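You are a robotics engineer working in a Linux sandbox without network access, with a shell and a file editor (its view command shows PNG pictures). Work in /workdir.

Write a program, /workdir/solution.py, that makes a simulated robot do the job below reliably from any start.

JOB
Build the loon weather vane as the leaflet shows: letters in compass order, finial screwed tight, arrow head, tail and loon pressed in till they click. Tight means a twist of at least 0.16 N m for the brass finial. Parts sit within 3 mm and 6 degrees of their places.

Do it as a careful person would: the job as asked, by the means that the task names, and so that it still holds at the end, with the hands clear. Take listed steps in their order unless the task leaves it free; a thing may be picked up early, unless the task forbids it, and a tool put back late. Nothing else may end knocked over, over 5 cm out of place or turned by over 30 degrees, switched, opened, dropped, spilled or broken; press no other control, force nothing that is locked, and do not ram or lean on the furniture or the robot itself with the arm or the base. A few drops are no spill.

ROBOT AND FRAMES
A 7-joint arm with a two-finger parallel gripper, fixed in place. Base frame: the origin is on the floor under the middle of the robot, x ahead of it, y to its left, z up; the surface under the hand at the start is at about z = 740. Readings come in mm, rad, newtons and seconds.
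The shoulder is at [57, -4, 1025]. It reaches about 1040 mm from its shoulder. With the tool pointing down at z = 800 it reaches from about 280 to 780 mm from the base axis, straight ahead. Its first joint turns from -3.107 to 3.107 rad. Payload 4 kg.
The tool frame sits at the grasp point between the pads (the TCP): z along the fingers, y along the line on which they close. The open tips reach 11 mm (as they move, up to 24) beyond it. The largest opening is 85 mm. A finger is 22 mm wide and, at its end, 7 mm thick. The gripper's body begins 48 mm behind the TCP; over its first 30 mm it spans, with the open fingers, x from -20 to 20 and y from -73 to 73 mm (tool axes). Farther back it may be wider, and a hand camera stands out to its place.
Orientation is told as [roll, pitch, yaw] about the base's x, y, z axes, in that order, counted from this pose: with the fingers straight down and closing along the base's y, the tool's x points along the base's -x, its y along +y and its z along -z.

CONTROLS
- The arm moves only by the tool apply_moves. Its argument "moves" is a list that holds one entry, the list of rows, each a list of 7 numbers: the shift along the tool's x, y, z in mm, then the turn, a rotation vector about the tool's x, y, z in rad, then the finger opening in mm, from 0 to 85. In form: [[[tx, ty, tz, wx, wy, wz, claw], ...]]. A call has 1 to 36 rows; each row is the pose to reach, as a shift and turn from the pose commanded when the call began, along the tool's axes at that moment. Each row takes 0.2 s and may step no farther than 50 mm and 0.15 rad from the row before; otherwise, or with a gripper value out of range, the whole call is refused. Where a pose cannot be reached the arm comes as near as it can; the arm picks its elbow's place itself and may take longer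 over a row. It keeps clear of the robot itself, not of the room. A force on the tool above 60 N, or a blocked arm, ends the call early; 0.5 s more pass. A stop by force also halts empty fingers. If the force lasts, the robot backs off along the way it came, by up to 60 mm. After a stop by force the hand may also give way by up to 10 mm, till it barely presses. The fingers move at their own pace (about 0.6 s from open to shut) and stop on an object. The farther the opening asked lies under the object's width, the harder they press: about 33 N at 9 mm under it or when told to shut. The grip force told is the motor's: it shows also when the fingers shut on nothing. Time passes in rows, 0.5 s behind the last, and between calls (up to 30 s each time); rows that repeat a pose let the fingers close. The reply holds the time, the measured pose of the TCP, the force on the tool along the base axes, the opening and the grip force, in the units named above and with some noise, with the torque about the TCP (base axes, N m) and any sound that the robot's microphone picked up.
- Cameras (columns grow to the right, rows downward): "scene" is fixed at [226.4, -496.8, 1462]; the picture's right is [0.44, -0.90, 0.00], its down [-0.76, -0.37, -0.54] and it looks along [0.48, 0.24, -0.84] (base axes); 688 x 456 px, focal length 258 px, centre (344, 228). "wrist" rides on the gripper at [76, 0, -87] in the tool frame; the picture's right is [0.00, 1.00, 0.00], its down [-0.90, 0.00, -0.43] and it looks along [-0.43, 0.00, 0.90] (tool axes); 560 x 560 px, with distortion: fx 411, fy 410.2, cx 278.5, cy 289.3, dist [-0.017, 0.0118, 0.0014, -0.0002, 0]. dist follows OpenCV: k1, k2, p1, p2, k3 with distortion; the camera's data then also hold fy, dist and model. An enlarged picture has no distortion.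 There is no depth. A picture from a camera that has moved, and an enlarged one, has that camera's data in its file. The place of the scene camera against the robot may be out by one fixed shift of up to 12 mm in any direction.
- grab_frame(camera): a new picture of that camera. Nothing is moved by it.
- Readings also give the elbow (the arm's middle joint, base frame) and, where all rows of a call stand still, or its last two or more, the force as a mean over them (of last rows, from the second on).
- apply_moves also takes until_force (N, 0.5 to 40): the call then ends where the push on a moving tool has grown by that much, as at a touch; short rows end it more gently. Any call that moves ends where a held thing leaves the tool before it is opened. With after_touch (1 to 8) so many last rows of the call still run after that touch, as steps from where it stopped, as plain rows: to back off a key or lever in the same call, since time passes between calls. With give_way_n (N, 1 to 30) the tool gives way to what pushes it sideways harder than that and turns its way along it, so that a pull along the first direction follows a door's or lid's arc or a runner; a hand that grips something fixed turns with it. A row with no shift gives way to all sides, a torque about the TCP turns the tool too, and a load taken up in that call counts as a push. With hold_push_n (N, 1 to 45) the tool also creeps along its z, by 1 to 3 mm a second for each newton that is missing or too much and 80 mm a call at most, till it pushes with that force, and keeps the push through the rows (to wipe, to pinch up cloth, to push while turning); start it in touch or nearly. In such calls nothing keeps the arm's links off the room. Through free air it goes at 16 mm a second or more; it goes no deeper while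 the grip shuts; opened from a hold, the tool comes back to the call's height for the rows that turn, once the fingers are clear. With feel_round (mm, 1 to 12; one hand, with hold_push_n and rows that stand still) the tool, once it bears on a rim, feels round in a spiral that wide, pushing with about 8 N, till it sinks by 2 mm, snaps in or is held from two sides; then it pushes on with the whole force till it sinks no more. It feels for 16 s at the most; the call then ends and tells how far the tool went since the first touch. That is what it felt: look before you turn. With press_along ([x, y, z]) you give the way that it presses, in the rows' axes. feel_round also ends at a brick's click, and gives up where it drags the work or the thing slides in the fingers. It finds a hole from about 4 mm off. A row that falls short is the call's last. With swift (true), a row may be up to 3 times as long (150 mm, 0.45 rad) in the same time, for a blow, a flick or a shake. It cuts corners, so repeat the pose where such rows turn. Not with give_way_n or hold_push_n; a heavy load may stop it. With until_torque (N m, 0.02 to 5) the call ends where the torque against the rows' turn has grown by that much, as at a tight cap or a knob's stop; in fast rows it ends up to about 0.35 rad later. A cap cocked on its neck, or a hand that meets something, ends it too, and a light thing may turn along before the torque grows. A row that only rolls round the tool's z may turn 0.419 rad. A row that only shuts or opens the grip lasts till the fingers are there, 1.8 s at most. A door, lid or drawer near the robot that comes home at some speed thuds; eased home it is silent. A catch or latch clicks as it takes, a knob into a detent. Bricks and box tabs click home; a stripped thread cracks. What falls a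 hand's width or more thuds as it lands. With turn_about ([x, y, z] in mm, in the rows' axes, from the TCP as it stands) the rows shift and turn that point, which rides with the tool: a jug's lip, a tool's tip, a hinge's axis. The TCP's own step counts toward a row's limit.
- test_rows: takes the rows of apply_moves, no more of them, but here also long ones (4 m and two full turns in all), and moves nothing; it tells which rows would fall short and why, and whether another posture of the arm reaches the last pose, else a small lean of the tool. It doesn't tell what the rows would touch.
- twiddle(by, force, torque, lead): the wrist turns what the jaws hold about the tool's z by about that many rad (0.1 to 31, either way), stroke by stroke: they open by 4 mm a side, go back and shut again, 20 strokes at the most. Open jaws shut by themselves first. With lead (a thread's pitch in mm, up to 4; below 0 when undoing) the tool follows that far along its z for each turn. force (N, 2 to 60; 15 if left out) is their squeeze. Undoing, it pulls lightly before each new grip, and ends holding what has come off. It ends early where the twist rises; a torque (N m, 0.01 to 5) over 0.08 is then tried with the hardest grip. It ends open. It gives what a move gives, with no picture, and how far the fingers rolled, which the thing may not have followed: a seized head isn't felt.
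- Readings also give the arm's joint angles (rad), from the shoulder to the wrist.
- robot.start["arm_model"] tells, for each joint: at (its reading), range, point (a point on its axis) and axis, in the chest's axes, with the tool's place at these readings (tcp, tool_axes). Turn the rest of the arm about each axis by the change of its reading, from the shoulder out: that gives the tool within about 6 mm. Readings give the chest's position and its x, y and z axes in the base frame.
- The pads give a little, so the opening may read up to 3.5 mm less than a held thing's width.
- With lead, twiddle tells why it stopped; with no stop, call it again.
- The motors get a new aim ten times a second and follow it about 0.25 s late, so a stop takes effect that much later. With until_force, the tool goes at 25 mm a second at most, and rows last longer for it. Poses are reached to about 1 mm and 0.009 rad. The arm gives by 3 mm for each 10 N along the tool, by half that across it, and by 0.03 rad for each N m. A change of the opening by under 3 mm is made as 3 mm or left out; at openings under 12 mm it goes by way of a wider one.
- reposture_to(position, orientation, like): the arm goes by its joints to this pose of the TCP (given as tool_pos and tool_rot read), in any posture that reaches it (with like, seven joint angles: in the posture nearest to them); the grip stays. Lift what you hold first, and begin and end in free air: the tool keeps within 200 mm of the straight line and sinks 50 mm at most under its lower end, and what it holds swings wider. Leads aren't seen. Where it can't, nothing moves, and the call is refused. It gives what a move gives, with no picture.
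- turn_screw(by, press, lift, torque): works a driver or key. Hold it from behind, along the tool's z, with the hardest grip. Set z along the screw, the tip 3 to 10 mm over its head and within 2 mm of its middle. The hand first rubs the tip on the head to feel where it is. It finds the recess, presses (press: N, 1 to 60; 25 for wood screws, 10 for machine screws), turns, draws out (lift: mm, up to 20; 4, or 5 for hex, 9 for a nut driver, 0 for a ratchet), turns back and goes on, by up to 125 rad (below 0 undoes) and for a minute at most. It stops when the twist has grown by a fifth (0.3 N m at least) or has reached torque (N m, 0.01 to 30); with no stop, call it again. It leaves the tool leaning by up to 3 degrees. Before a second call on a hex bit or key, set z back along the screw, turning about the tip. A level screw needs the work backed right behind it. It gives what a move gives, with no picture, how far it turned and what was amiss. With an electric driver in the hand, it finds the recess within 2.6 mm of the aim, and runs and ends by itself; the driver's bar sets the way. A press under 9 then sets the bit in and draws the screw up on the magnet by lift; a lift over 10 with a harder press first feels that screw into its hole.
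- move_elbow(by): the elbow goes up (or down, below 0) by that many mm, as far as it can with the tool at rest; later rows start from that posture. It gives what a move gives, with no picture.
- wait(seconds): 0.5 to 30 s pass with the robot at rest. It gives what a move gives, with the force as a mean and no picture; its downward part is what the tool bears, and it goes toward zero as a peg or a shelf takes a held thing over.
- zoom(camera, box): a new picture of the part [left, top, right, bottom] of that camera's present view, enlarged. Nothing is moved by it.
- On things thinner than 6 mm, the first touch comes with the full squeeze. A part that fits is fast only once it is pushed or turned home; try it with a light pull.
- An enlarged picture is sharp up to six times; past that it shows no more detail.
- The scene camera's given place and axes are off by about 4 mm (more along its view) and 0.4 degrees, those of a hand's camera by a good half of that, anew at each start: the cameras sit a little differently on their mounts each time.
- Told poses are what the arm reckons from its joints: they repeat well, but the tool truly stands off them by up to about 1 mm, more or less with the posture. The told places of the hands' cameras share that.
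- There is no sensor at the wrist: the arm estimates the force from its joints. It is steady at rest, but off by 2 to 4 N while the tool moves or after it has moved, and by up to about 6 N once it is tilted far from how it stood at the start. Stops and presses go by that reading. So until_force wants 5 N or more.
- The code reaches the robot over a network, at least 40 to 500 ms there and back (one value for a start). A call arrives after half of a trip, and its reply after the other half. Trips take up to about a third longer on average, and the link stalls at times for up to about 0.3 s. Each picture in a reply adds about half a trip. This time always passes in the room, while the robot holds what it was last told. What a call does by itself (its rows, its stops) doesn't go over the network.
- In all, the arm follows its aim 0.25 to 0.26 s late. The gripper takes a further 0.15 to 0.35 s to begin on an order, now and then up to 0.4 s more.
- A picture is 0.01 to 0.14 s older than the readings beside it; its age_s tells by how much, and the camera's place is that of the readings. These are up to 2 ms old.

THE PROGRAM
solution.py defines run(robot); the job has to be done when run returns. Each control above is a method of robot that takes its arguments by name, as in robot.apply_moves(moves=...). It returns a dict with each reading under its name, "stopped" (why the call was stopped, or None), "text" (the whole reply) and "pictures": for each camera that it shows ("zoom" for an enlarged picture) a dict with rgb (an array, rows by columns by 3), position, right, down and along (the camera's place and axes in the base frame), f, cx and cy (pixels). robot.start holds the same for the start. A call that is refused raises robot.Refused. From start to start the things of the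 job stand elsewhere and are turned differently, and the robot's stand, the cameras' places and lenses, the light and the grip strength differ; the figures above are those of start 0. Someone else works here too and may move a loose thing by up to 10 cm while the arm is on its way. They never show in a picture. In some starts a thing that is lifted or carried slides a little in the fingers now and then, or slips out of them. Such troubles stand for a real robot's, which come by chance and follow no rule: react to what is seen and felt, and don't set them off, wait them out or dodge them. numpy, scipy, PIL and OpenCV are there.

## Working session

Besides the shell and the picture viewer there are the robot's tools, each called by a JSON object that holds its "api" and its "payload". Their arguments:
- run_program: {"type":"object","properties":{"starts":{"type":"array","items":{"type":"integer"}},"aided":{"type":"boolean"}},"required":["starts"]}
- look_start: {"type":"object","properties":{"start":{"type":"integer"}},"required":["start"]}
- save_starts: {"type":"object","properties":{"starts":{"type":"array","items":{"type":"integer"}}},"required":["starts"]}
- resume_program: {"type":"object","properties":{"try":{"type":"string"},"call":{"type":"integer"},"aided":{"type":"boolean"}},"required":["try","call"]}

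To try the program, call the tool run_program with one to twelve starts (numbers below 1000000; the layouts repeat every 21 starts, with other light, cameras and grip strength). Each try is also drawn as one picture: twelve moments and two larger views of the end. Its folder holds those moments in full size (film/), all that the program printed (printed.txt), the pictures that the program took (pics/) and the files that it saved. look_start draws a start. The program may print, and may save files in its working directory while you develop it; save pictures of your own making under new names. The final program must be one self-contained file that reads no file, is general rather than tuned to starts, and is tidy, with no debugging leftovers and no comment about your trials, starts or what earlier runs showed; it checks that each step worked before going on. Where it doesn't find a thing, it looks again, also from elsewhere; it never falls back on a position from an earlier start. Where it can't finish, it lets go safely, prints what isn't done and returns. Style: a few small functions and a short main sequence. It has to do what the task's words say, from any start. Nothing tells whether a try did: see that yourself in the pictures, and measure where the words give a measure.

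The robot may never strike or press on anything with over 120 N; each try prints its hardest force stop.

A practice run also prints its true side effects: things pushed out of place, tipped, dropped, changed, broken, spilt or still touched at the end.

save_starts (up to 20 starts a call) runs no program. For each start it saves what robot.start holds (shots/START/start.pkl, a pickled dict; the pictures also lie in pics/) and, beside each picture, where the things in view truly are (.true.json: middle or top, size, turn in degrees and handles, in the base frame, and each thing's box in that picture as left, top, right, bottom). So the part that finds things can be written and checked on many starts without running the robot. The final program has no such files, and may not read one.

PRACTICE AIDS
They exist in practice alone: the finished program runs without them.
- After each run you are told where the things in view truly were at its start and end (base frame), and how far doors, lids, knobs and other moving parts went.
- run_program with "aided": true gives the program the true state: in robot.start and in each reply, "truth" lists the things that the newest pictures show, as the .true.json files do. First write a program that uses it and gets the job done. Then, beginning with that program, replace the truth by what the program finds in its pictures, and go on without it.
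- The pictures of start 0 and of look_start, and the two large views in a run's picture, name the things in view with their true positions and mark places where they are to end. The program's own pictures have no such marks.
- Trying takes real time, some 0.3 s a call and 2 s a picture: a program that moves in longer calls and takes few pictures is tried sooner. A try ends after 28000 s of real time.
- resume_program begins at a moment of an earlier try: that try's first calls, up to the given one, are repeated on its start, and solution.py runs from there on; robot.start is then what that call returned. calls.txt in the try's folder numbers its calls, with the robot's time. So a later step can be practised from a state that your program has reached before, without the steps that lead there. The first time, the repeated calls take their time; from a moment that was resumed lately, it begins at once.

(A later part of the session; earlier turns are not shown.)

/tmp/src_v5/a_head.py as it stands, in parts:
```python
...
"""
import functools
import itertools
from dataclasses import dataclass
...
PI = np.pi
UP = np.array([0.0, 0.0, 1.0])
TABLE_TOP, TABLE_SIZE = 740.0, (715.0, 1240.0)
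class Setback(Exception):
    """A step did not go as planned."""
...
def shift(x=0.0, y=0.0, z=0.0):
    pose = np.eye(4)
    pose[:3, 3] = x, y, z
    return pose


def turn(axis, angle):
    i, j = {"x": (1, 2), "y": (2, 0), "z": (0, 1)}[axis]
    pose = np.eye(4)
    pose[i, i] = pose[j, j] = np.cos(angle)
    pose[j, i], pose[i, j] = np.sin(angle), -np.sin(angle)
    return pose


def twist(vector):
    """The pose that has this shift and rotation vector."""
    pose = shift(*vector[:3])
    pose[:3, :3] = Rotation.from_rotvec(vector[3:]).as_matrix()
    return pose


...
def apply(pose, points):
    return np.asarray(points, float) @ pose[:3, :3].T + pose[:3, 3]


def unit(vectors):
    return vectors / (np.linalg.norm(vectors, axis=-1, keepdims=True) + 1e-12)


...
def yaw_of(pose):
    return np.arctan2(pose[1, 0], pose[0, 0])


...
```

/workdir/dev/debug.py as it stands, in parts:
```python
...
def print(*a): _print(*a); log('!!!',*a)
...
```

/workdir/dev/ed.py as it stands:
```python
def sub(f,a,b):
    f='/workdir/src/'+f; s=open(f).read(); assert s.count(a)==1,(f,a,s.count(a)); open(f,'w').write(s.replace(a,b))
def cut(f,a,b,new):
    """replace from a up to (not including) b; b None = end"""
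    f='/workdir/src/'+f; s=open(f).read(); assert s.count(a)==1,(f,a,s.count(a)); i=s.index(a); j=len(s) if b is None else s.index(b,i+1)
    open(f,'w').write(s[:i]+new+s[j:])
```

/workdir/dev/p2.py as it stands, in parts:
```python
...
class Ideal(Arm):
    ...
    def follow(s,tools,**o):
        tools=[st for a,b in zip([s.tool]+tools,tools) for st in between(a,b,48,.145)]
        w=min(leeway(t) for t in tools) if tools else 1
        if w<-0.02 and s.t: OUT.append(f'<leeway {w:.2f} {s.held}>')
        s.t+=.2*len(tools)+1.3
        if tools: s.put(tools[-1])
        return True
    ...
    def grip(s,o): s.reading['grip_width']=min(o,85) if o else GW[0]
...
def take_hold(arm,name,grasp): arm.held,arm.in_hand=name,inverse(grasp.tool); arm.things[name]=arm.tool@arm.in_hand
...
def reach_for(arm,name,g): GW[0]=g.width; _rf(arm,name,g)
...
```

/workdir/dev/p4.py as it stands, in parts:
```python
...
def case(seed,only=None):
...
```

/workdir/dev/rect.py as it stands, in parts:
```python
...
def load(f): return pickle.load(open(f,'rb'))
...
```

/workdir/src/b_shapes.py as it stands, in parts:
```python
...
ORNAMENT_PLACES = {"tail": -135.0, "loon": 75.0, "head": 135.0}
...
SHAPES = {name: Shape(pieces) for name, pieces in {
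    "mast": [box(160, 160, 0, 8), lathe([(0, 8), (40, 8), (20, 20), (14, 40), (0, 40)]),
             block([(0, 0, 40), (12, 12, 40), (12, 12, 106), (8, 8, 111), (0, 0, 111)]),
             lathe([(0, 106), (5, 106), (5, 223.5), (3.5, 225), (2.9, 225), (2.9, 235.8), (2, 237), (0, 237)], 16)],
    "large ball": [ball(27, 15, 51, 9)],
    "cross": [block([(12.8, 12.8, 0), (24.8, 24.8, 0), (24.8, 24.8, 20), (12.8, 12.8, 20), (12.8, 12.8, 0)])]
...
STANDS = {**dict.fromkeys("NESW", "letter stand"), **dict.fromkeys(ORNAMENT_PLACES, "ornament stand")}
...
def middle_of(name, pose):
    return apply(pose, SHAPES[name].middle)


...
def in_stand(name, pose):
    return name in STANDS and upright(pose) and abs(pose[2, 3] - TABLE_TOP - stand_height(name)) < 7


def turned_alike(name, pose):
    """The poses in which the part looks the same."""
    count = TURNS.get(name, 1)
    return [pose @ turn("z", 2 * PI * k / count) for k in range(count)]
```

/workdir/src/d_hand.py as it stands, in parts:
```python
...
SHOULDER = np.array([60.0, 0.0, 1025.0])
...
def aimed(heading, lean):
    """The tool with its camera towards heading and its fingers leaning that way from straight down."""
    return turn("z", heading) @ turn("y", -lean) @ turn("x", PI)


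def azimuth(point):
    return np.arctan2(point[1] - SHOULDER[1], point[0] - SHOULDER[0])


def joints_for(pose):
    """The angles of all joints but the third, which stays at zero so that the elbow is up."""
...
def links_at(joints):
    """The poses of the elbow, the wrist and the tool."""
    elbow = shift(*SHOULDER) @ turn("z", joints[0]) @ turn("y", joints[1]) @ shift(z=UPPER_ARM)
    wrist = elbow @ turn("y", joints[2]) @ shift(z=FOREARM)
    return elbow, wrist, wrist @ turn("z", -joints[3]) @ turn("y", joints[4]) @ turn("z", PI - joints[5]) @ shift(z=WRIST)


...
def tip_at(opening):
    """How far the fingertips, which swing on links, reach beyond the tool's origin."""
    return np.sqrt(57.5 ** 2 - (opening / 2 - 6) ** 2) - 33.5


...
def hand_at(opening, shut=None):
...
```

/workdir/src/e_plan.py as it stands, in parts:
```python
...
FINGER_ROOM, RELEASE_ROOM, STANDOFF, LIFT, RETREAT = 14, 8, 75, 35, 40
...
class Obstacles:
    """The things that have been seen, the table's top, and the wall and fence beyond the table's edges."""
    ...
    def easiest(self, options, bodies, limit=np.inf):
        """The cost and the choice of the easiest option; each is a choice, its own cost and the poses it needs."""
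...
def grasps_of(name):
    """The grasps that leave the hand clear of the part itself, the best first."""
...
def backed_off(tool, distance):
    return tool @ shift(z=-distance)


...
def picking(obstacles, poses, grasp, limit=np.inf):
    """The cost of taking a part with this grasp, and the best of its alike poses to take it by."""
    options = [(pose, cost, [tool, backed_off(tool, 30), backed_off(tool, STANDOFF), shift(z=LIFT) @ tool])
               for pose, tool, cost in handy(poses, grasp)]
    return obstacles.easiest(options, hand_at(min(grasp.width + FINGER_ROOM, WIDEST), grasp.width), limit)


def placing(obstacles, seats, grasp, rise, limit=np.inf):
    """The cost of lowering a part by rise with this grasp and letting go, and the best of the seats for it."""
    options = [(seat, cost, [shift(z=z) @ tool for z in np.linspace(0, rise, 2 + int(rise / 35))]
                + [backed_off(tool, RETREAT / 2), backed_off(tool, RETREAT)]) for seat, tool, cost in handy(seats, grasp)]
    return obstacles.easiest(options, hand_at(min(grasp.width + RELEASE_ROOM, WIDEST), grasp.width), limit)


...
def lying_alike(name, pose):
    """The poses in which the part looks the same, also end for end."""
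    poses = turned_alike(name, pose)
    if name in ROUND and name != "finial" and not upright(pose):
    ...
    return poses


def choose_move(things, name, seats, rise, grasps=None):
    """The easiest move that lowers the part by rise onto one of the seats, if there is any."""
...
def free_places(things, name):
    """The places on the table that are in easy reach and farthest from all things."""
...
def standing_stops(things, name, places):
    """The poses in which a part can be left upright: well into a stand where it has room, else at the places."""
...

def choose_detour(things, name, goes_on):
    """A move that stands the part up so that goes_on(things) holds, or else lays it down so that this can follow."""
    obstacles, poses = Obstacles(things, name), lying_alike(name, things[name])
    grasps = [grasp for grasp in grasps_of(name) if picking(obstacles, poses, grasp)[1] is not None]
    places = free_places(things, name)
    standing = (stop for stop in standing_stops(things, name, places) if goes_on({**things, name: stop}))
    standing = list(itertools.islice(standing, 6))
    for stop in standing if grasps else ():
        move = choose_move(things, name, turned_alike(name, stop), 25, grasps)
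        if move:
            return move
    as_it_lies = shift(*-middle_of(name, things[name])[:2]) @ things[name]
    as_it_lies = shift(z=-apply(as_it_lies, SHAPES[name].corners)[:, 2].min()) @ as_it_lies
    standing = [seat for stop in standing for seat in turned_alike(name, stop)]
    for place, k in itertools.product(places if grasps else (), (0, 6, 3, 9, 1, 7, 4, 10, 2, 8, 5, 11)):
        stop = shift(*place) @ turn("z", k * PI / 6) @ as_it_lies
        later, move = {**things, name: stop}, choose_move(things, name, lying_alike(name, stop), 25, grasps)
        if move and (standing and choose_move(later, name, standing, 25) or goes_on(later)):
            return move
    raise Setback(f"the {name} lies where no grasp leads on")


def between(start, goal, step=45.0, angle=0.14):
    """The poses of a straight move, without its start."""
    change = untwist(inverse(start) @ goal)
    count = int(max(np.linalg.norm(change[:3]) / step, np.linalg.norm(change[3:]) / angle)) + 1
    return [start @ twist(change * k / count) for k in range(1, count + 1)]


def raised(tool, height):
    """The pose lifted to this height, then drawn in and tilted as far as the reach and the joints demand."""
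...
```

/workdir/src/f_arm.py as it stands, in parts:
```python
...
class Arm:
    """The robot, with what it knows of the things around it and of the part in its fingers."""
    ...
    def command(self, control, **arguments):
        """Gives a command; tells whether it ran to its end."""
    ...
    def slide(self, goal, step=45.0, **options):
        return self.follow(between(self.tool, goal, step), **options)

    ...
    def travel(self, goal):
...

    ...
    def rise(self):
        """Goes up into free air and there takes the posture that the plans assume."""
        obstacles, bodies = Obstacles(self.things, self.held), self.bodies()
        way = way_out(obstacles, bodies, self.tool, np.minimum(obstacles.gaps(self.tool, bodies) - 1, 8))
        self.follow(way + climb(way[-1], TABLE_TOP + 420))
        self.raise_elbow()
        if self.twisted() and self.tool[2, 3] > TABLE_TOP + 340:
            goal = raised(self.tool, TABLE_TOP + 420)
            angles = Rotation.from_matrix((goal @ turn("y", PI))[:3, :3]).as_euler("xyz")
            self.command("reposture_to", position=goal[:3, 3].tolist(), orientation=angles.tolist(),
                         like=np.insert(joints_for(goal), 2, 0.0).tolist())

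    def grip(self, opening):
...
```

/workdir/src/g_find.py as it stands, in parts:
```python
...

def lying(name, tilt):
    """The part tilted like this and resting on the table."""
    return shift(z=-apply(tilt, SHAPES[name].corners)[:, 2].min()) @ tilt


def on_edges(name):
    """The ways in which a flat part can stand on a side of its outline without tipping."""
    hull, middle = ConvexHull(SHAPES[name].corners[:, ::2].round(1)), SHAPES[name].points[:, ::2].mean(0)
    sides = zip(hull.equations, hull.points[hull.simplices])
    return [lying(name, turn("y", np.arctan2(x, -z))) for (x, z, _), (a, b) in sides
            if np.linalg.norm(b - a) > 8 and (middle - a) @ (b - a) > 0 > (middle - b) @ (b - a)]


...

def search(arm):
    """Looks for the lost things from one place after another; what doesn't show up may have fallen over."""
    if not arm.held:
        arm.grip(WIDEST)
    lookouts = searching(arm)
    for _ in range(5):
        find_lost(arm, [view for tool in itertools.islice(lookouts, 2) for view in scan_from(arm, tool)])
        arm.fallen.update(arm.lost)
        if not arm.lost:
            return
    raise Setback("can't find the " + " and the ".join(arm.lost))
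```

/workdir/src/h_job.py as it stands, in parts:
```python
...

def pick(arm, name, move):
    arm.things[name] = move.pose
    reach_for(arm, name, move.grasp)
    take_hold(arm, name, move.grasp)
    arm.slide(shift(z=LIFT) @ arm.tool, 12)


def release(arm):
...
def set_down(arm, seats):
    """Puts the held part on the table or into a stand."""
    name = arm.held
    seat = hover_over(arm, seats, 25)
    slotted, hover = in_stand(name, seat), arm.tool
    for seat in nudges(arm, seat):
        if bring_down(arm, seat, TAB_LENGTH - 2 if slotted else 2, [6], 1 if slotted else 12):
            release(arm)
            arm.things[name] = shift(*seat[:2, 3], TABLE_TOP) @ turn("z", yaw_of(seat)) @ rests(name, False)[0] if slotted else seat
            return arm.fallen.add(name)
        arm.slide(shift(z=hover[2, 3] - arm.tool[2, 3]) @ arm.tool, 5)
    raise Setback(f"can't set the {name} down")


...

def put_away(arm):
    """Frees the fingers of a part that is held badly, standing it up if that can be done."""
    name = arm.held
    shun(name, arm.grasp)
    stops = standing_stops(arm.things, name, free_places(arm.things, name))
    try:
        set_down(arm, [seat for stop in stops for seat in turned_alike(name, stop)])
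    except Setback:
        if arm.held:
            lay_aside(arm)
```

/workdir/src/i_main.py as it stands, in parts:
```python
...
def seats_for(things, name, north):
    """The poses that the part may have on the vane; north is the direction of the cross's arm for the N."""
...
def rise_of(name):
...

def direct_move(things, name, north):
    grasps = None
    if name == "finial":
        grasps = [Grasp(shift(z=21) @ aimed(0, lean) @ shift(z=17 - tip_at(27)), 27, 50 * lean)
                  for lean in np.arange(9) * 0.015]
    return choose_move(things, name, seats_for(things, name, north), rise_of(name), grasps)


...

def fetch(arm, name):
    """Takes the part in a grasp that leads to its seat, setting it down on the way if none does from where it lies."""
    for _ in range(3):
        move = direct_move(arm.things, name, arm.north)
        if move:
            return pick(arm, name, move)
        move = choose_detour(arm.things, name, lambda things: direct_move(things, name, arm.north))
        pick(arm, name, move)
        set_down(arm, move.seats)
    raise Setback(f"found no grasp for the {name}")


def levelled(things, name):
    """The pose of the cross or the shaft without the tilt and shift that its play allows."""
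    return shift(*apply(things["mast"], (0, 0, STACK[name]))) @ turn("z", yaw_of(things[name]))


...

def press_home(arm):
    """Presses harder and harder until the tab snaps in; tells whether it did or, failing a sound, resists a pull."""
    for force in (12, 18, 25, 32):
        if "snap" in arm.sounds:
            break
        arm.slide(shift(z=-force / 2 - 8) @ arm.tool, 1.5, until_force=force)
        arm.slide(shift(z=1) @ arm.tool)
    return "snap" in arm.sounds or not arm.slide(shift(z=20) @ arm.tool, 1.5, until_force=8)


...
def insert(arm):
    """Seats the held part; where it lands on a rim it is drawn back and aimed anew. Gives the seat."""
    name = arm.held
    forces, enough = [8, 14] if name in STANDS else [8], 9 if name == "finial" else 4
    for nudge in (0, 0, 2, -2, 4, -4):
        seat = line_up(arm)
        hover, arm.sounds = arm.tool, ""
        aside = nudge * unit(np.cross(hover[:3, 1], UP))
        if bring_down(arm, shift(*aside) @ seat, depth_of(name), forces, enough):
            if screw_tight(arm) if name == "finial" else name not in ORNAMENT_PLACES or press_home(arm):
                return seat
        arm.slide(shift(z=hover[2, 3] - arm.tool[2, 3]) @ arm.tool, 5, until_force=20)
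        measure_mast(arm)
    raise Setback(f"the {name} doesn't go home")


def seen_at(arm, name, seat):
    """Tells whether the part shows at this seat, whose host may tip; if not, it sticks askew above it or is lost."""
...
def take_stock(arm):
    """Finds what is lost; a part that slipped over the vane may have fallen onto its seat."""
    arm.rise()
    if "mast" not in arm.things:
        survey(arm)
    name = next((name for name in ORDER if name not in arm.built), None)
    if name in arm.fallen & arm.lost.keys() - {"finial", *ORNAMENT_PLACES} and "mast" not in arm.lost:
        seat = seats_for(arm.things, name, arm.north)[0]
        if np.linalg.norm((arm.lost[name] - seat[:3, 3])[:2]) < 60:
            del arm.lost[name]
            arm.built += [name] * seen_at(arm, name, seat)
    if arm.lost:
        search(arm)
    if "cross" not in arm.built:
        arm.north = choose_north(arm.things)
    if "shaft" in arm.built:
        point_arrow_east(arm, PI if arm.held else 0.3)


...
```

```bash
cd /workdir; cat dev/ed.py; cd dev; python - <<'EOF'
from ed import *
sub('f_arm.py','''            goal = raised(self.tool, TABLE_TOP + 420)
            angles = Rotation.from_matrix((goal @ turn("y", PI))[:3, :3]).as_euler("xyz")
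            self.command("reposture_to", position=goal[:3, 3].tolist(), orientation=angles.tolist(),
                         like=np.insert(joints_for(goal), 2, 0.0).tolist())
''','''            self.unwind()

    def unwind(self):
        """Draws the arm in high over the table and there turns the wrist back, going by the joints in short steps."""
        now, drawn_in = np.delete(self.reading["joint angles"], 2), (azimuth(self.things["table"][:3, 3]), 0, 1.6)
        stages = now, np.r_[drawn_in, now[3:]], np.r_[drawn_in, 0, 1.4, 0]
        for joints in np.concatenate([np.linspace(a, b, 5)[1:] for a, b in zip(stages, stages[1:])]):
            tool = links_at(joints)[2] @ turn("y", PI)
            with contextlib.suppress(self.robot.Refused):
                self.command("reposture_to", position=tool[:3, 3].tolist(), like=np.insert(joints, 2, 0.0).tolist(),
                             orientation=Rotation.from_matrix(tool[:3, :3]).as_euler("xyz").tolist())
''')
sub('a_head.py','import functools\n','import contextlib\nimport functools\n')
EOF
cd ..; python dev/res.py 031_start7 stock; python - <<'EOF'
import pickle,base64
S=pickle.load(open('/workdir/runs/031_start7/state_126_stock.pkl','rb')); S['lens']={**S['lens'],'rgb':None}
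open('/workdir/dev/state.py','w').write(f"FIRST=126\nSTATE={base64.b64encode(pickle.dumps(S))!r}\nSTOCK=True\nSTOP='cross'\n")
EOF
dev/build.sh state debug
```

```text
def sub(f,a,b):
    f='/workdir/src/'+f; s=open(f).read(); assert s.count(a)==1,(f,a,s.count(a)); open(f,'w').write(s.replace(a,b))
def cut(f,a,b,new):
    """replace from a up to (not including) b; b None = end"""
    f='/workdir/src/'+f; s=open(f).read(); assert s.count(a)==1,(f,a,s.count(a)); i=s.index(a); j=len(s) if b is None else s.index(b,i+1)
    open(f,'w').write(s[:i]+new+s[j:])
call 2
2024 solution.py
```

{"api": "resume_program", "payload": {"try": "031_start7", "call": 126, "aided": true}}

```text
start 7: the program ran to its end; ended at 418 s after 37 calls; force stops 0; side effects: none; picture: runs/032_start7/film.png
truly, at the start (base frame, mm): weather vane mast middle [448.0, 528.0, 858.0], turned -12.0 degrees; large copper ball middle [651.0, 456.0, 765.0], turned -155.0 degrees; compass cross middle [249.0, 820.0, 750.0], turned -161.0 degrees; north letter middle [219.0, 492.0, 780.0], turned -46.0 degrees; east letter middle [122.0, 593.0, 780.0], turned -46.0 degrees; south letter middle [268.0, 442.0, 780.0], turned -46.0 degrees; west letter middle [170.0, 543.0, 781.0], turned -46.0 degrees; small copper ball middle [479.0, 268.0, 758.0], turned -175.0 degrees; long brass sleeve middle [460.0, 330.0, 761.0], turned -119.0 degrees; arrow shaft middle [804.0, 309.0, 754.0], turned -105.0 degrees; white bearing ring middle [695.0, 48.0, 744.0], turned 58.0 degrees; brass finial middle [25.0, 711.0, 754.0], turned -82.0 degrees; arrow head middle [715.0, 154.0, 777.0], turned -42.0 degrees; loon figure middle [631.0, 228.0, 804.0], turned -42.0 degrees; arrow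 tail middle [546.0, 304.0, 776.0], turned -42.0 degrees; letter holder middle [195.0, 518.0, 752.0], turned -46.0 degrees
truly, at the end (base frame, mm): weather vane mast middle [448.0, 528.0, 858.0], turned -12.0 degrees; large copper ball middle [448.0, 528.0, 805.0], turned -60.0 degrees; compass cross middle [249.0, 820.0, 750.0], turned -161.0 degrees; north letter middle [219.0, 492.0, 780.0], turned -46.0 degrees; south letter middle [268.0, 442.0, 780.0], turned -46.0 degrees; small copper ball middle [479.0, 268.0, 758.0], turned -175.0 degrees; long brass sleeve middle [460.0, 330.0, 761.0], turned -119.0 degrees; arrow shaft middle [804.0, 309.0, 754.0], turned -105.0 degrees; white bearing ring middle [695.0, 48.0, 744.0], turned 58.0 degrees; brass finial middle [25.0, 711.0, 754.0], turned -82.0 degrees; arrow head middle [715.0, 154.0, 777.0], turned -42.0 degrees; loon figure middle [631.0, 228.0, 804.0], turned -42.0 degrees; arrow tail middle [546.0, 304.0, 776.0], turned -42.0 degrees; letter holder middle [195.0, 518.0, 752.0], turned -46.0 degrees; leaflet middle [676.0, 681.0, 873.0], turned -49.0 degrees; ornament holder middle [627.0, 232.0, 763.0], turned -42.0 degrees
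```

```bash
cd /workdir; grep '^#\|!!!\|=====' runs/032_start7/log.txt | head -16 | sed 's/F=\[[^]]*\] T=\[[^]]*\]//' | cut -c1-200; cat dev/p4.py
```

```text
#127 t=327 wait n=0 {'seconds': 0.5} p=[ 708.4  452.8 1159.5]  g=53.2/42.8 q=[ 0.52  0.62  0.2   1.12  2.07 -0.73 -1.95]   
===== stock cpu=1
#128 t=328 apply_m n=5  p=[ 708.5  452.9 1160.2]  g=53.2/42.7 q=[ 0.52  0.62  0.2   1.12  2.07 -0.73 -1.95]   
#129 t=331 repostu n=0  p=[ 552.   550.9 1228.4]  g=53.2/43.2 q=[ 0.61  0.47  0.04  1.24  2.05 -0.75 -1.94]   
#130 t=332 repostu n=0  p=[ 465.   552.6 1271.9]  g=53.2/42.5 q=[ 0.67  0.31  0.01  1.36  2.06 -0.74 -1.95]   
#131 t=333 repostu n=0  p=[ 378.5  541.9 1306.7]  g=53.2/42.6 q=[ 0.73  0.15 -0.02  1.48  2.08 -0.73 -1.97]   
#132 t=335 repostu n=0  p=[ 295.1  520.4 1331.1]  g=53.2/42.4 q=[ 0.75  0.   -0.07  1.59  2.07 -0.74 -1.95]   
#133 t=339 repostu n=0  p=[ 435.3  494.1 1428.5]  g=53.2/42.4 q=[ 0.74  0.   -0.08  1.59  1.58 -0.2  -1.5 ]   
===== large ball cpu=47
#134 t=371 apply_m n=4  p=[ 435.4  494.1 1428.6]  g=53.2/42.6 q=[ 0.74  0.   -0.08  1.59  1.58 -0.2  -1.5 ]   
#135 t=372 repostu n=0  p=[ 466.3  470.3 1429.2]  g=53.2/43.0 q=[ 0.7   0.   -0.05  1.59  1.59 -0.21 -1.51]   
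#136 t=373 repostu n=0  p=[ 455.5  478.6 1428.6]  g=53.2/42.8 q=[ 0.71  0.   -0.07  1.59  1.59 -0.2  -1.5 ]   
#137 t=374 repostu n=0  p=[ 445.1  487.5 1427.8]  g=53.2/43.0 q=[ 0.72  0.   -0.08  1.59  1.59 -0.21 -1.5 ]   
#138 t=375 repostu n=0  p=[ 434.5  495.  1426.8]  g=53.2/43.2 q=[ 0.73  0.   -0.09  1.59  1.58 -0.21 -1.49]   
#139 t=378 repostu n=0  p=[ 521.1  413.7 1405.1]  g=52.8/42.8 q=[ 0.72  0.   -0.1   1.6   1.19  0.19 -1.13]   
#140 t=380 repostu n=0  p=[ 536.3  330.6 1306.9]  g=52.8/42.1 q=[ 0.7   0.   -0.11  1.6   0.79  0.59 -0.74]   
# random drops, ideal robot: p4.py seed0 seed1 [part]
exec(open('p3.py').read().split("if __name__=='__main__':\n    ims")[0])
def case(seed,only=None):
    rng=np.random.default_rng(seed); st=[s for s in range(20) if s!=13][seed%19]; arm=Ideal(st); arm.things=th=world(st)
    f=f'/tmp/north{st}.pk'
    if not os.path.exists(f): pickle.dump(choose_north(th),open(f,'wb'))
    arm.north=load(f); name=only or ORDER[rng.integers(len(ORDER))]
    for n in ORDER[:ORDER.index(name)]: th[n]=seats_for(th,n,arm.north)[0]; arm.built.append(n)
    pts=cKDTree(Obstacles(th,name).points); R=rests(name,True)
    R=R[1:3] if name in STANDS else R
    while True:
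        r=R[rng.integers(len(R))]; r=turn('z',rng.uniform(0,2*PI))@r; p=middle_of(name,th[name])[:2]+rng.normal(0,60,2)
        P=shift(*p-middle_of(name,r)[:2],740)@r; q=apply(inverse(th['table']),apply(P,SHAPES[name].corners))
        if pts.query(apply(P,SHAPES[name].points))[0].min()>3 and (abs(q[:,:2])<np.array(TABLE_SIZE)/2-10).all() and not (abs(apply(inverse(th['mast']),(*p,740))[:2])<80).all() and not (abs(apply(inverse(th['leaflet']),(*p,740))[:2])<(210,96)).all(): break
    th[name]=P; arm.fallen.add(name); return arm,name,st
if __name__=='__main__':
  for seed in (range(int(sys.argv[1]),int(sys.argv[2])) if sys.argv[1].isdigit() else eval(sys.argv[1])):
    arm,name,st=case(seed,sys.argv[3] if sys.argv[3:] else None); t0=time.process_time(); OUT.clear(); arm.rise(); th=dict(arm.things)
    try: put_on(arm,name)
    except Setback as e: OUT.append(f'**{e}**'); cv2.imwrite(f'/tmp/fail{seed}.png',draw(th,f'{seed} {name}'))
    print(seed,st,'up' if upright(th[name]) else 'flat',' '.join(OUT),f'| cpu {time.process_time()-t0:.0f}s',flush=True)
```

```bash
cd /workdir/dev; export OMP_NUM_THREADS=1 OPENBLAS_NUM_THREADS=1; python - <<'EOF'
from ed import *
sub('f_arm.py','np.linspace(a, b, 5)[1:]','np.linspace(a, b, 8)[1:]')
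sub('i_main.py','''def direct_move(things, name, north):
    grasps = None
    if name == "finial":''','''def direct_move(things, name, north):
    """The easiest move to the part's seat in a grasp that can press it home or turn it there, if there is any."""
    grasps = None
    if name in ORNAMENT_PLACES:
        grasps = [grasp for grasp in grasps_of(name) if grasp.width < 15]
    if name == "finial":''')
EOF
(for p in head loon; do timeout 270 python p4.py 0 14 $p; done > /tmp/a.txt 2>&1 &  timeout 540 python p4.py 0 24 tail > /tmp/b.txt 2>&1; wait); cut -c1-200 /tmp/a.txt /tmp/b.txt
```

```text
0 0 flat head 3.8/105w65 head 5.4/75w65 head 1.3/15w8 | cpu 6s
1 1 flat **the head lies where no grasp leads on** | cpu 13s
2 2 flat head 3.8/90w65 head 7.0/-30w65 head 1.1/0w8 | cpu 9s
3 3 flat head 3.7/82w65 head 8.8/45w65 head 1.3/7w8 | cpu 8s
4 4 flat head 6.9/-30w65 head 1.1/0w8 | cpu 4s
5 5 flat **the head lies where no grasp leads on** | cpu 15s
6 6 flat **the head lies where no grasp leads on** | cpu 15s
7 7 flat head 3.9/90w65 head 5.5/75w65 head 1.0/0w8 | cpu 5s
8 8 flat **the head lies where no grasp leads on** | cpu 15s
9 9 flat head 3.7/128w65 head 7.0/-30w65 head 1.0/0w8 | cpu 7s
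10 10 flat head 8.9/-38w65 head 1.3/15w8 | cpu 5s
11 11 flat head 4.1/90w65 head 6.8/-30w65 head 1.0/0w8 | cpu 10s
12 12 flat **the head lies where no grasp leads on** | cpu 13s
13 14 flat head 4.0/90w65 head 7.9/-45w65 head 1.0/0w8 | cpu 8s
0 0 flat loon 5.7/-97w69 loon 5.8/-68w74 loon 0.5/0w12 | cpu 10s
1 1 flat loon 5.7/90w74 loon 0.6/0w12 | cpu 6s
2 2 flat loon 5.1/-38w74 loon 0.6/0w12 | cpu 6s
3 3 flat loon 5.7/90w74 loon 0.7/0w12 | cpu 5s
4 4 flat loon 5.2/-38w74 loon 0.5/0w12 | cpu 5s
5 5 flat loon 3.8/140w19 loon 4.0/82w74 loon 0.6/0w12 | cpu 9s
6 6 flat loon 5.6/142w74 loon 6.1/45w74 loon 1.8/15w12 <1 peeks> | cpu 14s
7 7 flat loon 4.2/90w74 loon 5.1/45w74 loon 0.5/0w12 | cpu 7s
8 8 flat loon 4.6/90w74 loon 7.6/-30w74 loon 0.5/0w12 | cpu 9s
9 9 flat loon 3.7/120w74 loon 4.7/-30w74 loon 0.5/0w12 | cpu 10s
10 10 flat loon 6.3/-38w74 loon 0.6/0w12 | cpu 5s
11 11 flat loon 4.1/90w74 loon 5.0/-30w74 loon 0.5/0w12 | cpu 11s
12 12 flat loon 3.7/135w19 loon 4.7/45w74 loon 1.0/15w12 | cpu 10s
13 14 flat loon 3.4/135w19 loon 8.2/-45w74 loon 0.6/0w12 | cpu 11s
0 0 flat tail 5.2/120w75 tail 5.0/45w75 tail 1.1/0w8 | cpu 8s
1 1 flat **the tail lies where no grasp leads on** | cpu 2s
2 2 flat tail 9.7/-90w63 tail 8.3/-30w75 tail 1.2/7w8 | cpu 6s
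3 3 flat tail 8.7/-38w75 tail 1.3/15w8 | cpu 4s
4 4 flat tail 8.8/-30w75 tail 1.4/23w8 | cpu 4s
5 5 flat tail 3.7/82w75 tail 5.1/45w75 tail 1.6/23w8 | cpu 7s
6 6 flat **the tail lies where no grasp leads on** | cpu 2s
7 7 flat tail 5.1/90w75 tail 6.9/-45w75 tail 1.5/30w8 | cpu 5s
8 8 flat tail 4.8/75w75 tail 10.7/-45w75 tail 1.3/15w8 | cpu 7s
9 9 flat tail 4.0/75w75 tail 6.7/-38w75 tail 1.5/15w8 | cpu 7s
10 10 flat tail 4.8/90w75 tail 6.5/-38w75 tail 1.0/0w8 | cpu 7s
11 11 flat tail 4.7/105w75 tail 9.1/-38w75 tail 1.2/15w8 | cpu 8s
12 12 flat tail 6.3/-82w75 tail 5.2/45w75 tail 1.1/7w8 | cpu 6s
13 14 flat tail 4.0/90w75 tail 6.9/-30w75 tail 2.6/30w8 | cpu 8s
14 15 flat **the tail lies where no grasp leads on** | cpu 14s
15 16 flat tail 8.9/150w50 tail 5.1/45w75 tail 1.5/23w8 | cpu 8s
16 17 flat **the tail lies where no grasp leads on** | cpu 12s
17 18 flat **the tail lies where no grasp leads on** | cpu 12s
18 19 flat **the tail lies where no grasp leads on** | cpu 12s
19 0 flat tail 4.2/90w75 tail 1.1/15w8 | cpu 3s
20 1 flat **the tail lies where no grasp leads on** | cpu 8s
21 2 flat tail 9.2/-30w75 tail 1.2/7w8 | cpu 3s
22 3 flat tail 5.2/90w75 tail 1.3/15w8 | cpu 3s
23 4 flat tail 9.8/-45w75 tail 1.2/15w8 | cpu 4s
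```

```bash
cd /workdir/dev; export OMP_NUM_THREADS=1 OPENBLAS_NUM_THREADS=1; python - <<'EOF'
from ed import *
sub('i_main.py','''    """The easiest move to the part's seat in a grasp that can press it home or turn it there, if there is any."""
    grasps = None
    if name in ORNAMENT_PLACES:
        grasps = [grasp for grasp in grasps_of(name) if grasp.width < 15]
''','''    """The easiest move that takes the part to its seat, if there is any."""
    grasps = None
''')
sub('i_main.py','''def press_home(arm):
    """Presses harder and harder until the tab snaps in; tells whether it did or, failing a sound, resists a pull."""
''','''def take_by_faces(arm):
    """Lets go of an ornament that stands loosely in its socket and grips it again in a way that bears the push."""
    name = arm.held
    seat = seats_for(arm.things, name, arm.north)[0]
    pose = shift(*arm.things[name][:3, 3] - seat[:3, 3]) @ seat
    release(arm)
    arm.things[name] = pose
    move = choose_move(arm.things, name, [pose], 0, [grasp for grasp in grasps_of(name) if grasp.width < 15])
    if move is None:
        raise Setback(f"found no grasp for pressing the {name} home")
    reach_for(arm, name, move.grasp)
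    take_hold(arm, name, move.grasp)


def press_home(arm):
    """Presses harder and harder until the tab snaps in; tells whether it did or, failing a sound, resists a pull."""
    if arm.width > 15 and "snap" not in arm.sounds:
        take_by_faces(arm)
''')
sub('i_main.py','''arm.lost.keys() - {"finial", *ORNAMENT_PLACES} and "mast"''','''arm.lost.keys() and "mast"''')
sub('i_main.py','''            arm.built += [name] * seen_at(arm, name, seat)
''','''            if seen_at(arm, name, seat) and name not in ("finial", *ORNAMENT_PLACES):
                arm.built.append(name)
''')
EOF
grep -n 'class Ideal' -A42 p3.py | cut -c1-220
```

```text
(no output)
```

```bash
cd /workdir/dev; export OMP_NUM_THREADS=1 OPENBLAS_NUM_THREADS=1; python - <<'EOF'
from ed import *
sub('i_main.py','''        hover, arm.sounds = arm.tool, ""
        aside = nudge * unit(np.cross(hover[:3, 1], UP))
''','''        aside, arm.sounds = nudge * unit(np.cross(arm.tool[:3, 1], UP)), ""
''')
sub('i_main.py','''        arm.slide(shift(z=hover[2, 3] - arm.tool[2, 3]) @ arm.tool, 5, until_force=20)
''','''        arm.slide(shift(z=seat[2, 3] + rise_of(name) - arm.things[name][2, 3]) @ arm.tool, 5, until_force=20)
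''')
EOF
head -c 3500 p3.py; echo; head -c 2500 p2.py
```

```text
exec(open('p2.py').read().split("if __name__")[0])
def draw(th,label,tools=()):
    k=.42; im=np.full((760,640,3),255,np.uint8); px=lambda p:np.round(np.stack([(p[...,0]+100)*k+20,380-p[...,1]*k*1+np.clip(th['table'][1,3],-300,300)*k*.8],-1)).astype(np.int32)
    cv2.polylines(im,[px(apply(th['table'],np.array([(1,1,0),(-1,1,0),(-1,-1,0),(1,-1,0)])*(*np.array(TABLE_SIZE)/2,0)))],1,(0,0,0))
    cv2.polylines(im,[px(apply(th['table'],np.array([(-1,1,0),(1,1,0),(1,-1,0)])*(*np.array(TABLE_SIZE)/2,0)))],0,(0,0,255),2)
    for r in (5,300,500,700): cv2.circle(im,tuple(map(int,px(SHOULDER))),int(r*k),(200,200,200))
    for n,p in th.items():
        if n=='table': continue
        for piece in SHAPES[n.split(':')[0]].pieces: cv2.fillConvexPoly(im,cv2.convexHull(px(apply(p,piece.reshape(-1,3)))),(150,200,220) if ':' in n else (0,0,255) if n=='finial' else (90,90,90)) if ':' not in n else cv2.polylines(im,[cv2.convexHull(px(apply(p,piece.reshape(-1,3))))],1,(0,150,200))
        if ':' not in n: cv2.putText(im,n[:5],tuple(map(int,px(p[:3,3])+(6,-6))),0,.4,(200,0,0))
    if 'finial' in th: cv2.line(im,*[tuple(map(int,px(apply(th['finial'],(0,0,z))))) for z in (0,90)],(0,0,255))
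    cv2.putText(im,label,(5,20),0,.7,(0,0,0),2); return im
if __name__=='__main__':
    ims=[draw(world(st),str(st)) for st in map(int,sys.argv[1:])]; ims+=[ims[0]*0]*(-len(ims)%3)
    cv2.imwrite('/tmp/m.png',np.concatenate([np.concatenate(ims[i:i+3],1) for i in range(0,len(ims),3)]))

# ideal-robot planner test
from sv import truth_of,STARTS,survey_of
exec(open("lib.py").read())
import sys
PLACES=pickle.load(open('places.pkl','rb'))
def world(st):
    T=dict(truth_of(st))
    if st in STARTS: T.update(survey_of(st)[1])
    tb,lf=PLACES[st]; table=shift(tb[0],tb[1],740)@turn('z',tb[2]); y=apply(inverse(table),(lf[0],lf[1],740))[1]
    th={'table':table,'leaflet':table@shift(220,np.clip(y,-80,80))@turn('z',-PI/2)}
    for n,k in TN.items():
        if k not in T: continue
        t=T[k]; r=rests(n,False)[0]; R=turn('z',np.radians(t['yaw']+(90 if n=='finial' else 0)))@r
        th[n]=shift(*t['centre'][:2],740)@shift(*-middle_of(n,R)[:2])@R
        if n in STANDS: th[f'{STANDS[n]}:{n}']=th[n]
    return th
class Ideal(Arm):
    def __init__(s,st):
        class R: start=load(f'../shots/{st}/start.pkl')
        Arm.__init__(s,R); s.t=0; s.reading=dict(s.reading); s.low=99
    def put(s,T):
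        s.reading['tool_pos']=T[:3,3]; s.reading['tool_rot']=Rotation.from_matrix((T@turn('y',PI))[:3,:3]).as_euler('xyz')
        if s.held: s.things[s.held]=T@s.in_hand
    def follow(s,tools,**o):
        tools=[st for a,b in zip([s.tool]+tools,tools) for st in between(a,b,48,.145)]
        w=min(leeway(t) for t in tools) if tools else 1
        if w<-0.02 and s.t: OUT.append(f'<leeway {w:.2f} {s.held}>')
        s.t+=.2*len(tools)+1.3
        if tools: s.put(tools[-1])
        return True
    def raise_elbow(s): pass
    def rise(s): s.put(raised(s.tool,1160))
    def grip(s,o): s.reading['grip_width']=min(o,85) if o else GW[0]
    def command(s,*a,**k): s.reading['stopped']='twist'; s.sounds+='snap'; return True
    def look(s,*a): return None
GW=[0]; OUT=[]
def measure(*a,**k): return True
def measure_held(arm): return True
def fit(shape,pose,views,*a,**k):
    if len(views)<2: OUT.append(f'<{len(views)} peeks>')
    return pose,1
def take_hold(arm,name,grasp): arm.held,arm.in_hand=name,inverse(grasp.tool); arm.things[name]=arm.tool@arm.in_hand
def press_home(arm): return True
_bd=bring_down
def bring_down(arm,seat,*a): _bd(arm,seat,*a); arm.put(seat@inverse(arm.in_hand)); return True
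_rf=reach_for
def reach_for(arm,name,g): GW[0]=g.width; _rf(arm,name,g)
_pick=pick
def pick(arm,n,m):
    OUT.append(f'{n[:5]} {m.cost:.1f}/{np.degrees(np.arctan2(m.grasp.tool[2,0],-m.grasp.tool[2,2])):.0f}w{m.grasp.width}'); _pick(arm,n,m)
if __name__=='__main__':
  for st in map(int,sys.argv[1:]):
    arm=Ideal(st); arm.things=world(st); t0=time.process_time(); OUT.c
```

```bash
cd /workdir/dev; export OMP_NUM_THREADS=1 OPENBLAS_NUM_THREADS=1; python - <<'EOF'
from ed import *
sub('e_plan.py','''            return move
    raise Setback(f"the {name} lies where no grasp leads on")
''','''            return move
    return None


def choose_drag(things, name):
    """Where the shut fingertips come down on a part and how they draw it into the open, if they can."""
    obstacles, points, options = Obstacles(things, name), apply(things[name], SHAPES[name].points), []
    spot = points[np.linalg.norm(points - points.mean(0) - 15 * UP, axis=1).argmin()]
    around = cKDTree(obstacles.points[obstacles.points[:, 2] > points[:, 2].min() + 2])
    for way in (90 * turn("z", k * PI / 6)[:3, 0] for k in range(12)):
        rooms = [around.query(points + share * way)[0].min() for share in np.linspace(0, 1, 10)]
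        inside = np.all(np.abs(apply(obstacles.to_table, spot + way)[:2]) < np.array(TABLE_SIZE) / 2 - 50)
        cost = abs(np.linalg.norm((spot + way - SHOULDER)[:2]) - 560) / 60 - np.minimum(rooms, 60).mean() / 8
        for heading, lean in itertools.product(np.arange(12) * PI / 6, np.arange(-3, 4) * 0.3):
            tool = shift(*spot + (2 + 8 * abs(lean)) * UP) @ aimed(heading, lean) @ shift(z=-tip_at(0))
            tools = [shift(*share * way) @ tool for share in (0, 0.25, 0.5, 1)]
            if inside and min(rooms[1:]) > min(rooms[0], 4) - 1:
                options.append(((tool, way), cost + abs(lean), tools + [backed_off(tools[k], RETREAT) for k in (0, -1)]))
    return obstacles.easiest(options, hand_at(0))[1]
''')
sub('h_job.py','''def put_away(arm):''','''def drag_out(arm, name):
    """Draws a part from where no grasp leads on into the open, pressing on it lightly with the shut fingertips."""
    drag = None if in_stand(name, arm.things[name]) else choose_drag(arm.things, name)
    if drag is None:
        arm.lose(name, fallen=True)
        raise Setback(f"the {name} lies where no grasp leads on")
    tool, way = drag
    arm.grip(0)
    arm.travel(backed_off(tool, RETREAT))
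    if arm.slide(tool, 5, until_force=6):
        arm.slide(shift(z=-12) @ tool, 2, until_force=6)
    arm.slide(shift(*way) @ arm.tool, 4, hold_push_n=7, press_along=(-tool[2, :3]).tolist())
    arm.slide(backed_off(arm.tool, RETREAT), 15)
    arm.things[name] = shift(*way) @ arm.things[name]
    arm.lose(name, fallen=True)
    search(arm)


def put_away(arm):''')
sub('i_main.py','''        pick(arm, name, move)
        set_down(arm, move.seats)
''','''        if move:
            pick(arm, name, move)
            set_down(arm, move.seats)
        else:
            drag_out(arm, name)
''')
sub('i_main.py','''    for _ in range(3):
        move = direct_move''','''    for _ in range(5):
        move = direct_move''')
EOF
cat >> p4.py <<'EOF'
EOF
python - <<'EOF'
s=open('p4.py').read()
s=s.replace("if __name__=='__main__':\n  for seed","""def search(arm):
    n,=arm.lost; arm.things[n]=KEEP[0]; arm.lost.clear(); arm.grip(85); OUT.append('DRAG')
KEEP=[0]; _lose=Arm.lose
def lose(s,n,fallen=False): KEEP[0]=s.things[n]; _lose(s,n,fallen)
Arm.lose=lose
_ig=Ideal.grip
Ideal.grip=lambda s,o: _ig(s,o) if o or s.reading['grip_width']<85 and s.t else s.reading.update(grip_width=0)
if __name__=='__main__':\n  for seed""")
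open('p4.py','w').write(s)
EOF
(timeout 540 python p4.py '[1,5,6,8,12]' 0 head > /tmp/a.txt 2>&1 &  timeout 540 python p4.py '[1,6,14,16,17,18,20]' 0 tail > /tmp/b.txt 2>&1; wait); cut -c1-200 /tmp/a.txt /tmp/b.txt
ls ../runs/031_start0 | grep state | tr '\n' ' '; grep '!!!' ../runs/031_start0/log.txt | uniq -c | head -20
```

```text
1 1 flat DRAG DRAG DRAG DRAG DRAG **found no grasp for the head** | cpu 109s
5 5 flat DRAG DRAG DRAG DRAG DRAG **found no grasp for the head** | cpu 121s
6 6 flat DRAG DRAG DRAG DRAG DRAG **found no grasp for the head** | cpu 120s
8 8 flat DRAG DRAG DRAG DRAG DRAG **found no grasp for the head** | cpu 108s
1 1 flat DRAG tail 6.7/90w75 **missed the tail** | cpu 7s
6 6 flat DRAG tail 9.1/-135w75 **missed the tail** | cpu 6s
14 15 flat DRAG DRAG DRAG DRAG DRAG **found no grasp for the tail** | cpu 93s
16 17 flat DRAG DRAG DRAG DRAG DRAG **found no grasp for the tail** | cpu 95s
17 18 flat DRAG DRAG DRAG DRAG DRAG **found no grasp for the tail** | cpu 91s
18 19 flat DRAG DRAG DRAG DRAG DRAG **found no grasp for the tail** | cpu 88s
20 1 flat tail 5.7/60w75 **missed the tail** | cpu 4s
state_111_stock.pkl state_137_cross.pkl state_171_W.pkl state_185_stock.pkl state_188_S.pkl state_217_E.pkl state_246_N.pkl state_260_stock.pkl state_287_N.pkl state_2_stock.pkl state_331_smallball.pkl state_345_stock.pkl state_373_smallball.pkl state_401_sleeve.pkl state_414_stock.pkl state_442_sleeve.pkl state_470_shaft.pkl state_497_ring.pkl state_526_finial.pkl state_541_stock.pkl state_573_finial.pkl state_629_head.pkl state_64_largeball.pkl state_663_tail.pkl state_683_stock.pkl state_711_tail.pkl state_724_stock.pkl state_843_tail.pkl state_846_stock.pkl state_850_tail.pkl state_853_stock.pkl state_857_tail.pkl state_860_stock.pkl state_864_tail.pkl state_867_stock.pkl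 state_871_tail.pkl state_874_stock.pkl state_878_tail.pkl state_881_stock.pkl state_885_tail.pkl state_888_stock.pkl state_892_tail.pkl state_95_cross.pkl       1 !!! Setback: the cross slipped out of the fingers (practice)
      1 !!! Setback: the W slipped out of the fingers (practice)
      1 !!! Setback: the N slipped out of the fingers (practice)
      1 !!! Setback: the small ball slipped out of the fingers (practice)
      1 !!! Setback: the sleeve slipped out of the fingers (practice)
      1 !!! Setback: the finial slipped out of the fingers (practice)
      1 !!! Setback: the tail slipped out of the fingers (practice)
      1 !!! Setback: missed the tail
      8 !!! Setback: the tail lies where no grasp leads on
      1 !!! Not done: tail, loon
```

```bash
cd /workdir/dev; export OMP_NUM_THREADS=1 OPENBLAS_NUM_THREADS=1; cat > p5.py <<'EOF'
exec(open('p4.py').read().split("if __name__=='__main__':\n  for seed")[0])
def ang(g): return round(np.degrees(np.arctan2(g.tool[2,0],-g.tool[2,2])))
def desc(g): return (g.width,round(np.degrees(np.arcsin(g.tool[1,2]))))
name=sys.argv[2]
for seed in eval(sys.argv[1]):
    arm,name,st=case(seed,name); th=arm.things; ob=Obstacles(th,name); up=th[name][2,1]
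    flat=[g for g in grasps_of(name) if g.width>15 and g.tool[1,2]*up<-0.3]
    seat=seats_for(th,name,arm.north)
    ok=lambda seats,rise: sorted({desc(g) for g in flat if placing(ob,seats,g,rise)[1] is not None})
    print(seed,st,'face up',round(up),'pickable',sorted({desc(g) for g in flat if picking(ob,[th[name]],g)[1] is not None})[:40])
    print('  seat',seat[0][:3,3].round(),round(np.degrees(yaw_of(seat[0]))),ok(seat,rise_of(name)))
    for stop in standing_stops(th,name,[]): print('  stop',stop[:3,3].round(),round(np.degrees(yaw_of(stop))),bool(direct_move({**th,name:stop},name,arm.north)),ok([stop],25))
EOF
(timeout 540 python p5.py '[1,5,6,8]' head > /tmp/a.txt 2>&1 &  timeout 540 python p5.py '[14,16,17,18]' tail > /tmp/b.txt 2>&1; wait); cut -c1-260 /tmp/a.txt /tmp/b.txt
```

```text
1 1 face up 1 pickable [(40, -90), (40, -82), (40, -75), (40, -68), (40, -60), (40, -53), (40, -45), (40, -38), (43, -90), (43, -82), (43, -75), (43, -68), (43, -53), (43, -45), (44, -90), (44, -82), (44, -75), (65, -90), (65, -82), (65, -75), (65, -68), (65, 
  seat [628.  97. 947.] -78 []
  stop [ 599. -152.  791.] -87 True []
  stop [ 599. -152.  791.] 93 True []
5 5 face up 1 pickable [(40, -68), (40, -60), (40, -53), (43, -90), (43, -82), (43, -75), (43, -68), (43, -53), (44, -90), (44, -82), (44, -75), (44, -68), (44, -60), (65, -90), (65, -82), (65, -75)]
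  seat [ 553. -399.  947.] -131 []
  stop [ 333. -485.  791.] -120 True []
  stop [ 333. -485.  791.] 60 True []
6 6 face up 1 pickable [(40, -90), (40, -82), (40, -75), (40, -68), (40, -60), (40, -53), (40, -45), (40, -38), (40, -30), (43, -90), (43, -82), (43, -75), (43, -68), (43, -60), (43, -53), (43, -45), (43, -38), (43, -30), (44, -90), (44, -82), (44, -75), (44, 
  seat [ 567. -430.  947.] -132 []
  stop [ 360. -595.  791.] -157 True []
  stop [ 360. -595.  791.] 23 True []
8 8 face up 1 pickable [(43, -90), (43, -82), (43, -75), (43, -60), (65, -90), (65, -82), (65, -75), (65, -68), (65, -60), (65, -53), (65, -45), (65, -38), (65, -30)]
  seat [684.  -6. 947.] -90 []
  stop [ 544. -225.  791.] -107 True [(65, -22)]
  stop [ 544. -225.  791.] 73 True []
14 15 face up 1 pickable [(50, -90), (50, -82), (50, -75), (50, -68), (50, -60), (50, -53), (50, -30), (63, -90), (63, -82), (63, -75), (63, -68), (63, -60), (63, -53), (75, -90), (75, -82), (75, -68)]
  seat [611. 431. 947.] -81 []
  stop [485. 153. 791.] -93 True [(75, -30), (75, -22)]
  stop [474. -23. 791.] 87 True []
16 17 face up -1 pickable [(63, 30), (63, 38), (63, 45), (63, 53), (63, 60), (63, 68), (63, 75), (63, 82), (63, 90), (75, 53), (75, 60), (75, 68), (75, 75), (75, 82), (75, 90)]
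  seat [664. 326. 947.] 139 []
  stop [429. 347. 791.] -40 True []
  stop [563. 234. 791.] 140 True [(75, 22)]
17 18 face up -1 pickable [(50, 45), (50, 53), (50, 68), (63, 30), (63, 38), (63, 45), (63, 53), (63, 60), (63, 68), (63, 75), (63, 90), (75, 75), (75, 82), (75, 90)]
  seat [482. 544. 947.] -129 []
  stop [607. 415. 791.] -61 True [(75, 22), (75, 30)]
  stop [691. 261. 791.] 119 True []
18 19 face up -1 pickable [(50, 90), (63, 68), (63, 75), (63, 82), (63, 90), (75, 53), (75, 60), (75, 68), (75, 75), (75, 82), (75, 90)]
  seat [ 678. -463.  947.] 118 []
  stop [ 395. -493.  791.] -140 True [(75, 22)]
  stop [ 261. -606.  791.] 40 True []
```

```bash
cd /workdir/dev; export OMP_NUM_THREADS=1 OPENBLAS_NUM_THREADS=1; python - <<'EOF'
from ed import *
cut('e_plan.py','def choose_detour(','def choose_drag(','''def toppling_stops(things, name, place):
    """The poses in which a lying flat part stands on its edge, so far past upright that it falls onto its other face."""
    tilts = [turn("x", -0.4 * np.sign(things[name][2, 1])) @ turn("y", k * PI / 6) for k in range(12)]
    tilts = [lying(name, tilt @ shift(*-SHAPES[name].middle)) for tilt in tilts]
    return [shift(*place) @ turn("z", k * PI / 4) @ tilt for k in range(8) for tilt in tilts]


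def choose_detour(things, name, stops, goes_on=lambda things: False):
    """A move to one of the stops, each a list of seats; else one that lays the part down so that either can follow."""
    obstacles, poses = Obstacles(things, name), lying_alike(name, things[name])
    grasps = [grasp for grasp in grasps_of(name) if picking(obstacles, poses, grasp)[1] is not None]
    for seats in stops if grasps else ():
        move = choose_move(things, name, seats, 25, grasps)
        if move:
            return move
    as_it_lies = lying(name, shift(*-middle_of(name, things[name])) @ things[name])
    for place, k in itertools.product(free_places(things, name) if grasps else (), (0, 6, 3, 9, 1, 7, 4, 10, 2, 8, 5, 11)):
        stop = shift(*place) @ turn("z", k * PI / 6) @ as_it_lies
        later, move = {**things, name: stop}, choose_move(things, name, lying_alike(name, stop), 25, grasps)
        if move and (stops and choose_move(later, name, sum(stops, []), 25) or goes_on(later)):
            return move
    return None


''')
cut('g_find.py','def lying(name, tilt):','def on_edges','')
sub('b_shapes.py','def turned_alike(','''def lying(name, tilt):
    """The part tilted like this and resting on the level of zero."""
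    return shift(z=-apply(tilt, SHAPES[name].corners)[:, 2].min()) @ tilt


def turned_alike(''')
cut('i_main.py','def fetch(arm, name):','def levelled','''def detour(things, name, north):
    """A move that stands the part up or lays it down so that it can go on to its seat, or else turns it over."""
    def goes_on(later):
        return direct_move(later, name, north)
    places = free_places(things, name)
    stops = (turned_alike(name, stop) for stop in standing_stops(things, name, places) if goes_on({**things, name: stop}))
    move = choose_detour(things, name, list(itertools.islice(stops, 6)), goes_on)
    if move is None and name in STANDS and abs(things[name][2, 1]) > 0.7:
        move = choose_detour(things, name, [toppling_stops(things, name, place) for place in places[:1]])
    return move


def fetch(arm, name):
    """Takes the part in a grasp that leads to its seat, setting it down on the way if none does from where it lies."""
    for _ in range(6):
        move = direct_move(arm.things, name, arm.north)
        if move:
            return pick(arm, name, move)
        move = detour(arm.things, name, arm.north)
        if move:
            pick(arm, name, move)
            set_down(arm, move.seats)
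        else:
            drag_out(arm, name)
        if arm.lost:
            search(arm)
    raise Setback(f"found no grasp for the {name}")


''')
sub('h_job.py','''    arm.lose(name, fallen=True)
    search(arm)
''','''    arm.lose(name, fallen=True)
''')
sub('h_job.py','''            return arm.fallen.add(name)
''','''            arm.fallen.add(name)
            if name in STANDS and 0.1 < abs(seat[2, 1]) < 0.97:
                arm.lose(name)
            return
''')
s=open('p4.py').read()
s=s.replace("arm.things[n]=KEEP[0];","""P=KEEP[0]
    if n in STANDS and .1<abs(P[2,1])<.97:
        ax=unit(np.cross(P[:3,1]*np.sign(P[2,1]),UP)); R=twist(np.r_[0,0,0,ax*np.arccos(abs(P[2,1]))])@shift(*-middle_of(n,P))@P; P=shift(*middle_of(n,P)[:2],740)@lying(n,R); OUT.append('FLIP')
    else: OUT.append('DRAG')
    arm.things[n]=P;""").replace("; arm.grip(85); OUT.append('DRAG')","; arm.grip(85)").replace("n,=arm.lost; P","n,=arm.lost; P")
s=s.replace("Ideal.grip=lambda s,o: _ig(s,o) if o or s.reading['grip_width']<85 and s.t else s.reading.update(grip_width=0)","_do=drag_out\ndef drag_out(arm,n): GW[0]=0; _do(arm,n)")
open('p4.py','w').write(s)
EOF
(timeout 560 python p4.py '[1,5,6,8,12]' 0 head > /tmp/a.txt 2>&1 &  timeout 560 python p4.py '[1,6,14,16,17,18,20]' 0 tail > /tmp/b.txt 2>&1; wait); cut -c1-200 /tmp/a.txt /tmp/b.txt
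```

```text
1 1 flat head 9.6/45w43 FLIP head 5.6/-90w40 head 6.9/60w65 | cpu 29s
5 5 flat head 3.6/90w65 head 5.8/-135w40 FLIP head 6.0/68w65 head 1.0/0w8 | cpu 55s
6 6 flat head 5.7/-30w65 FLIP head 6.9/-30w65 | cpu 27s
8 8 flat head 5.6/-30w65 FLIP head 6.6/-30w65 | cpu 23s
12 12 flat head 5.8/-135w40 FLIP head 8.1/-68w65 | cpu 24s
1 1 flat DRAG tail 6.7/90w75 tail 1.0/0w8 | cpu 8s
6 6 flat DRAG tail 9.1/-135w75 tail 6.4/90w75 | cpu 7s
14 15 flat tail 7.2/137w50 tail 7.5/-30w63 FLIP tail 5.5/90w75 | cpu 41s
16 17 flat tail 7.2/-30w63 FLIP tail 6.7/-90w75 | cpu 21s
17 18 flat tail 6.0/142w63 FLIP tail 7.6/45w75 tail 1.1/15w8 | cpu 23s
18 19 flat tail 3.6/90w75 tail 8.8/-177w50 FLIP tail 6.2/90w75 <1 peeks> | cpu 39s
20 1 flat tail 5.7/60w75 tail 6.0/-30w75 | cpu 5s
```

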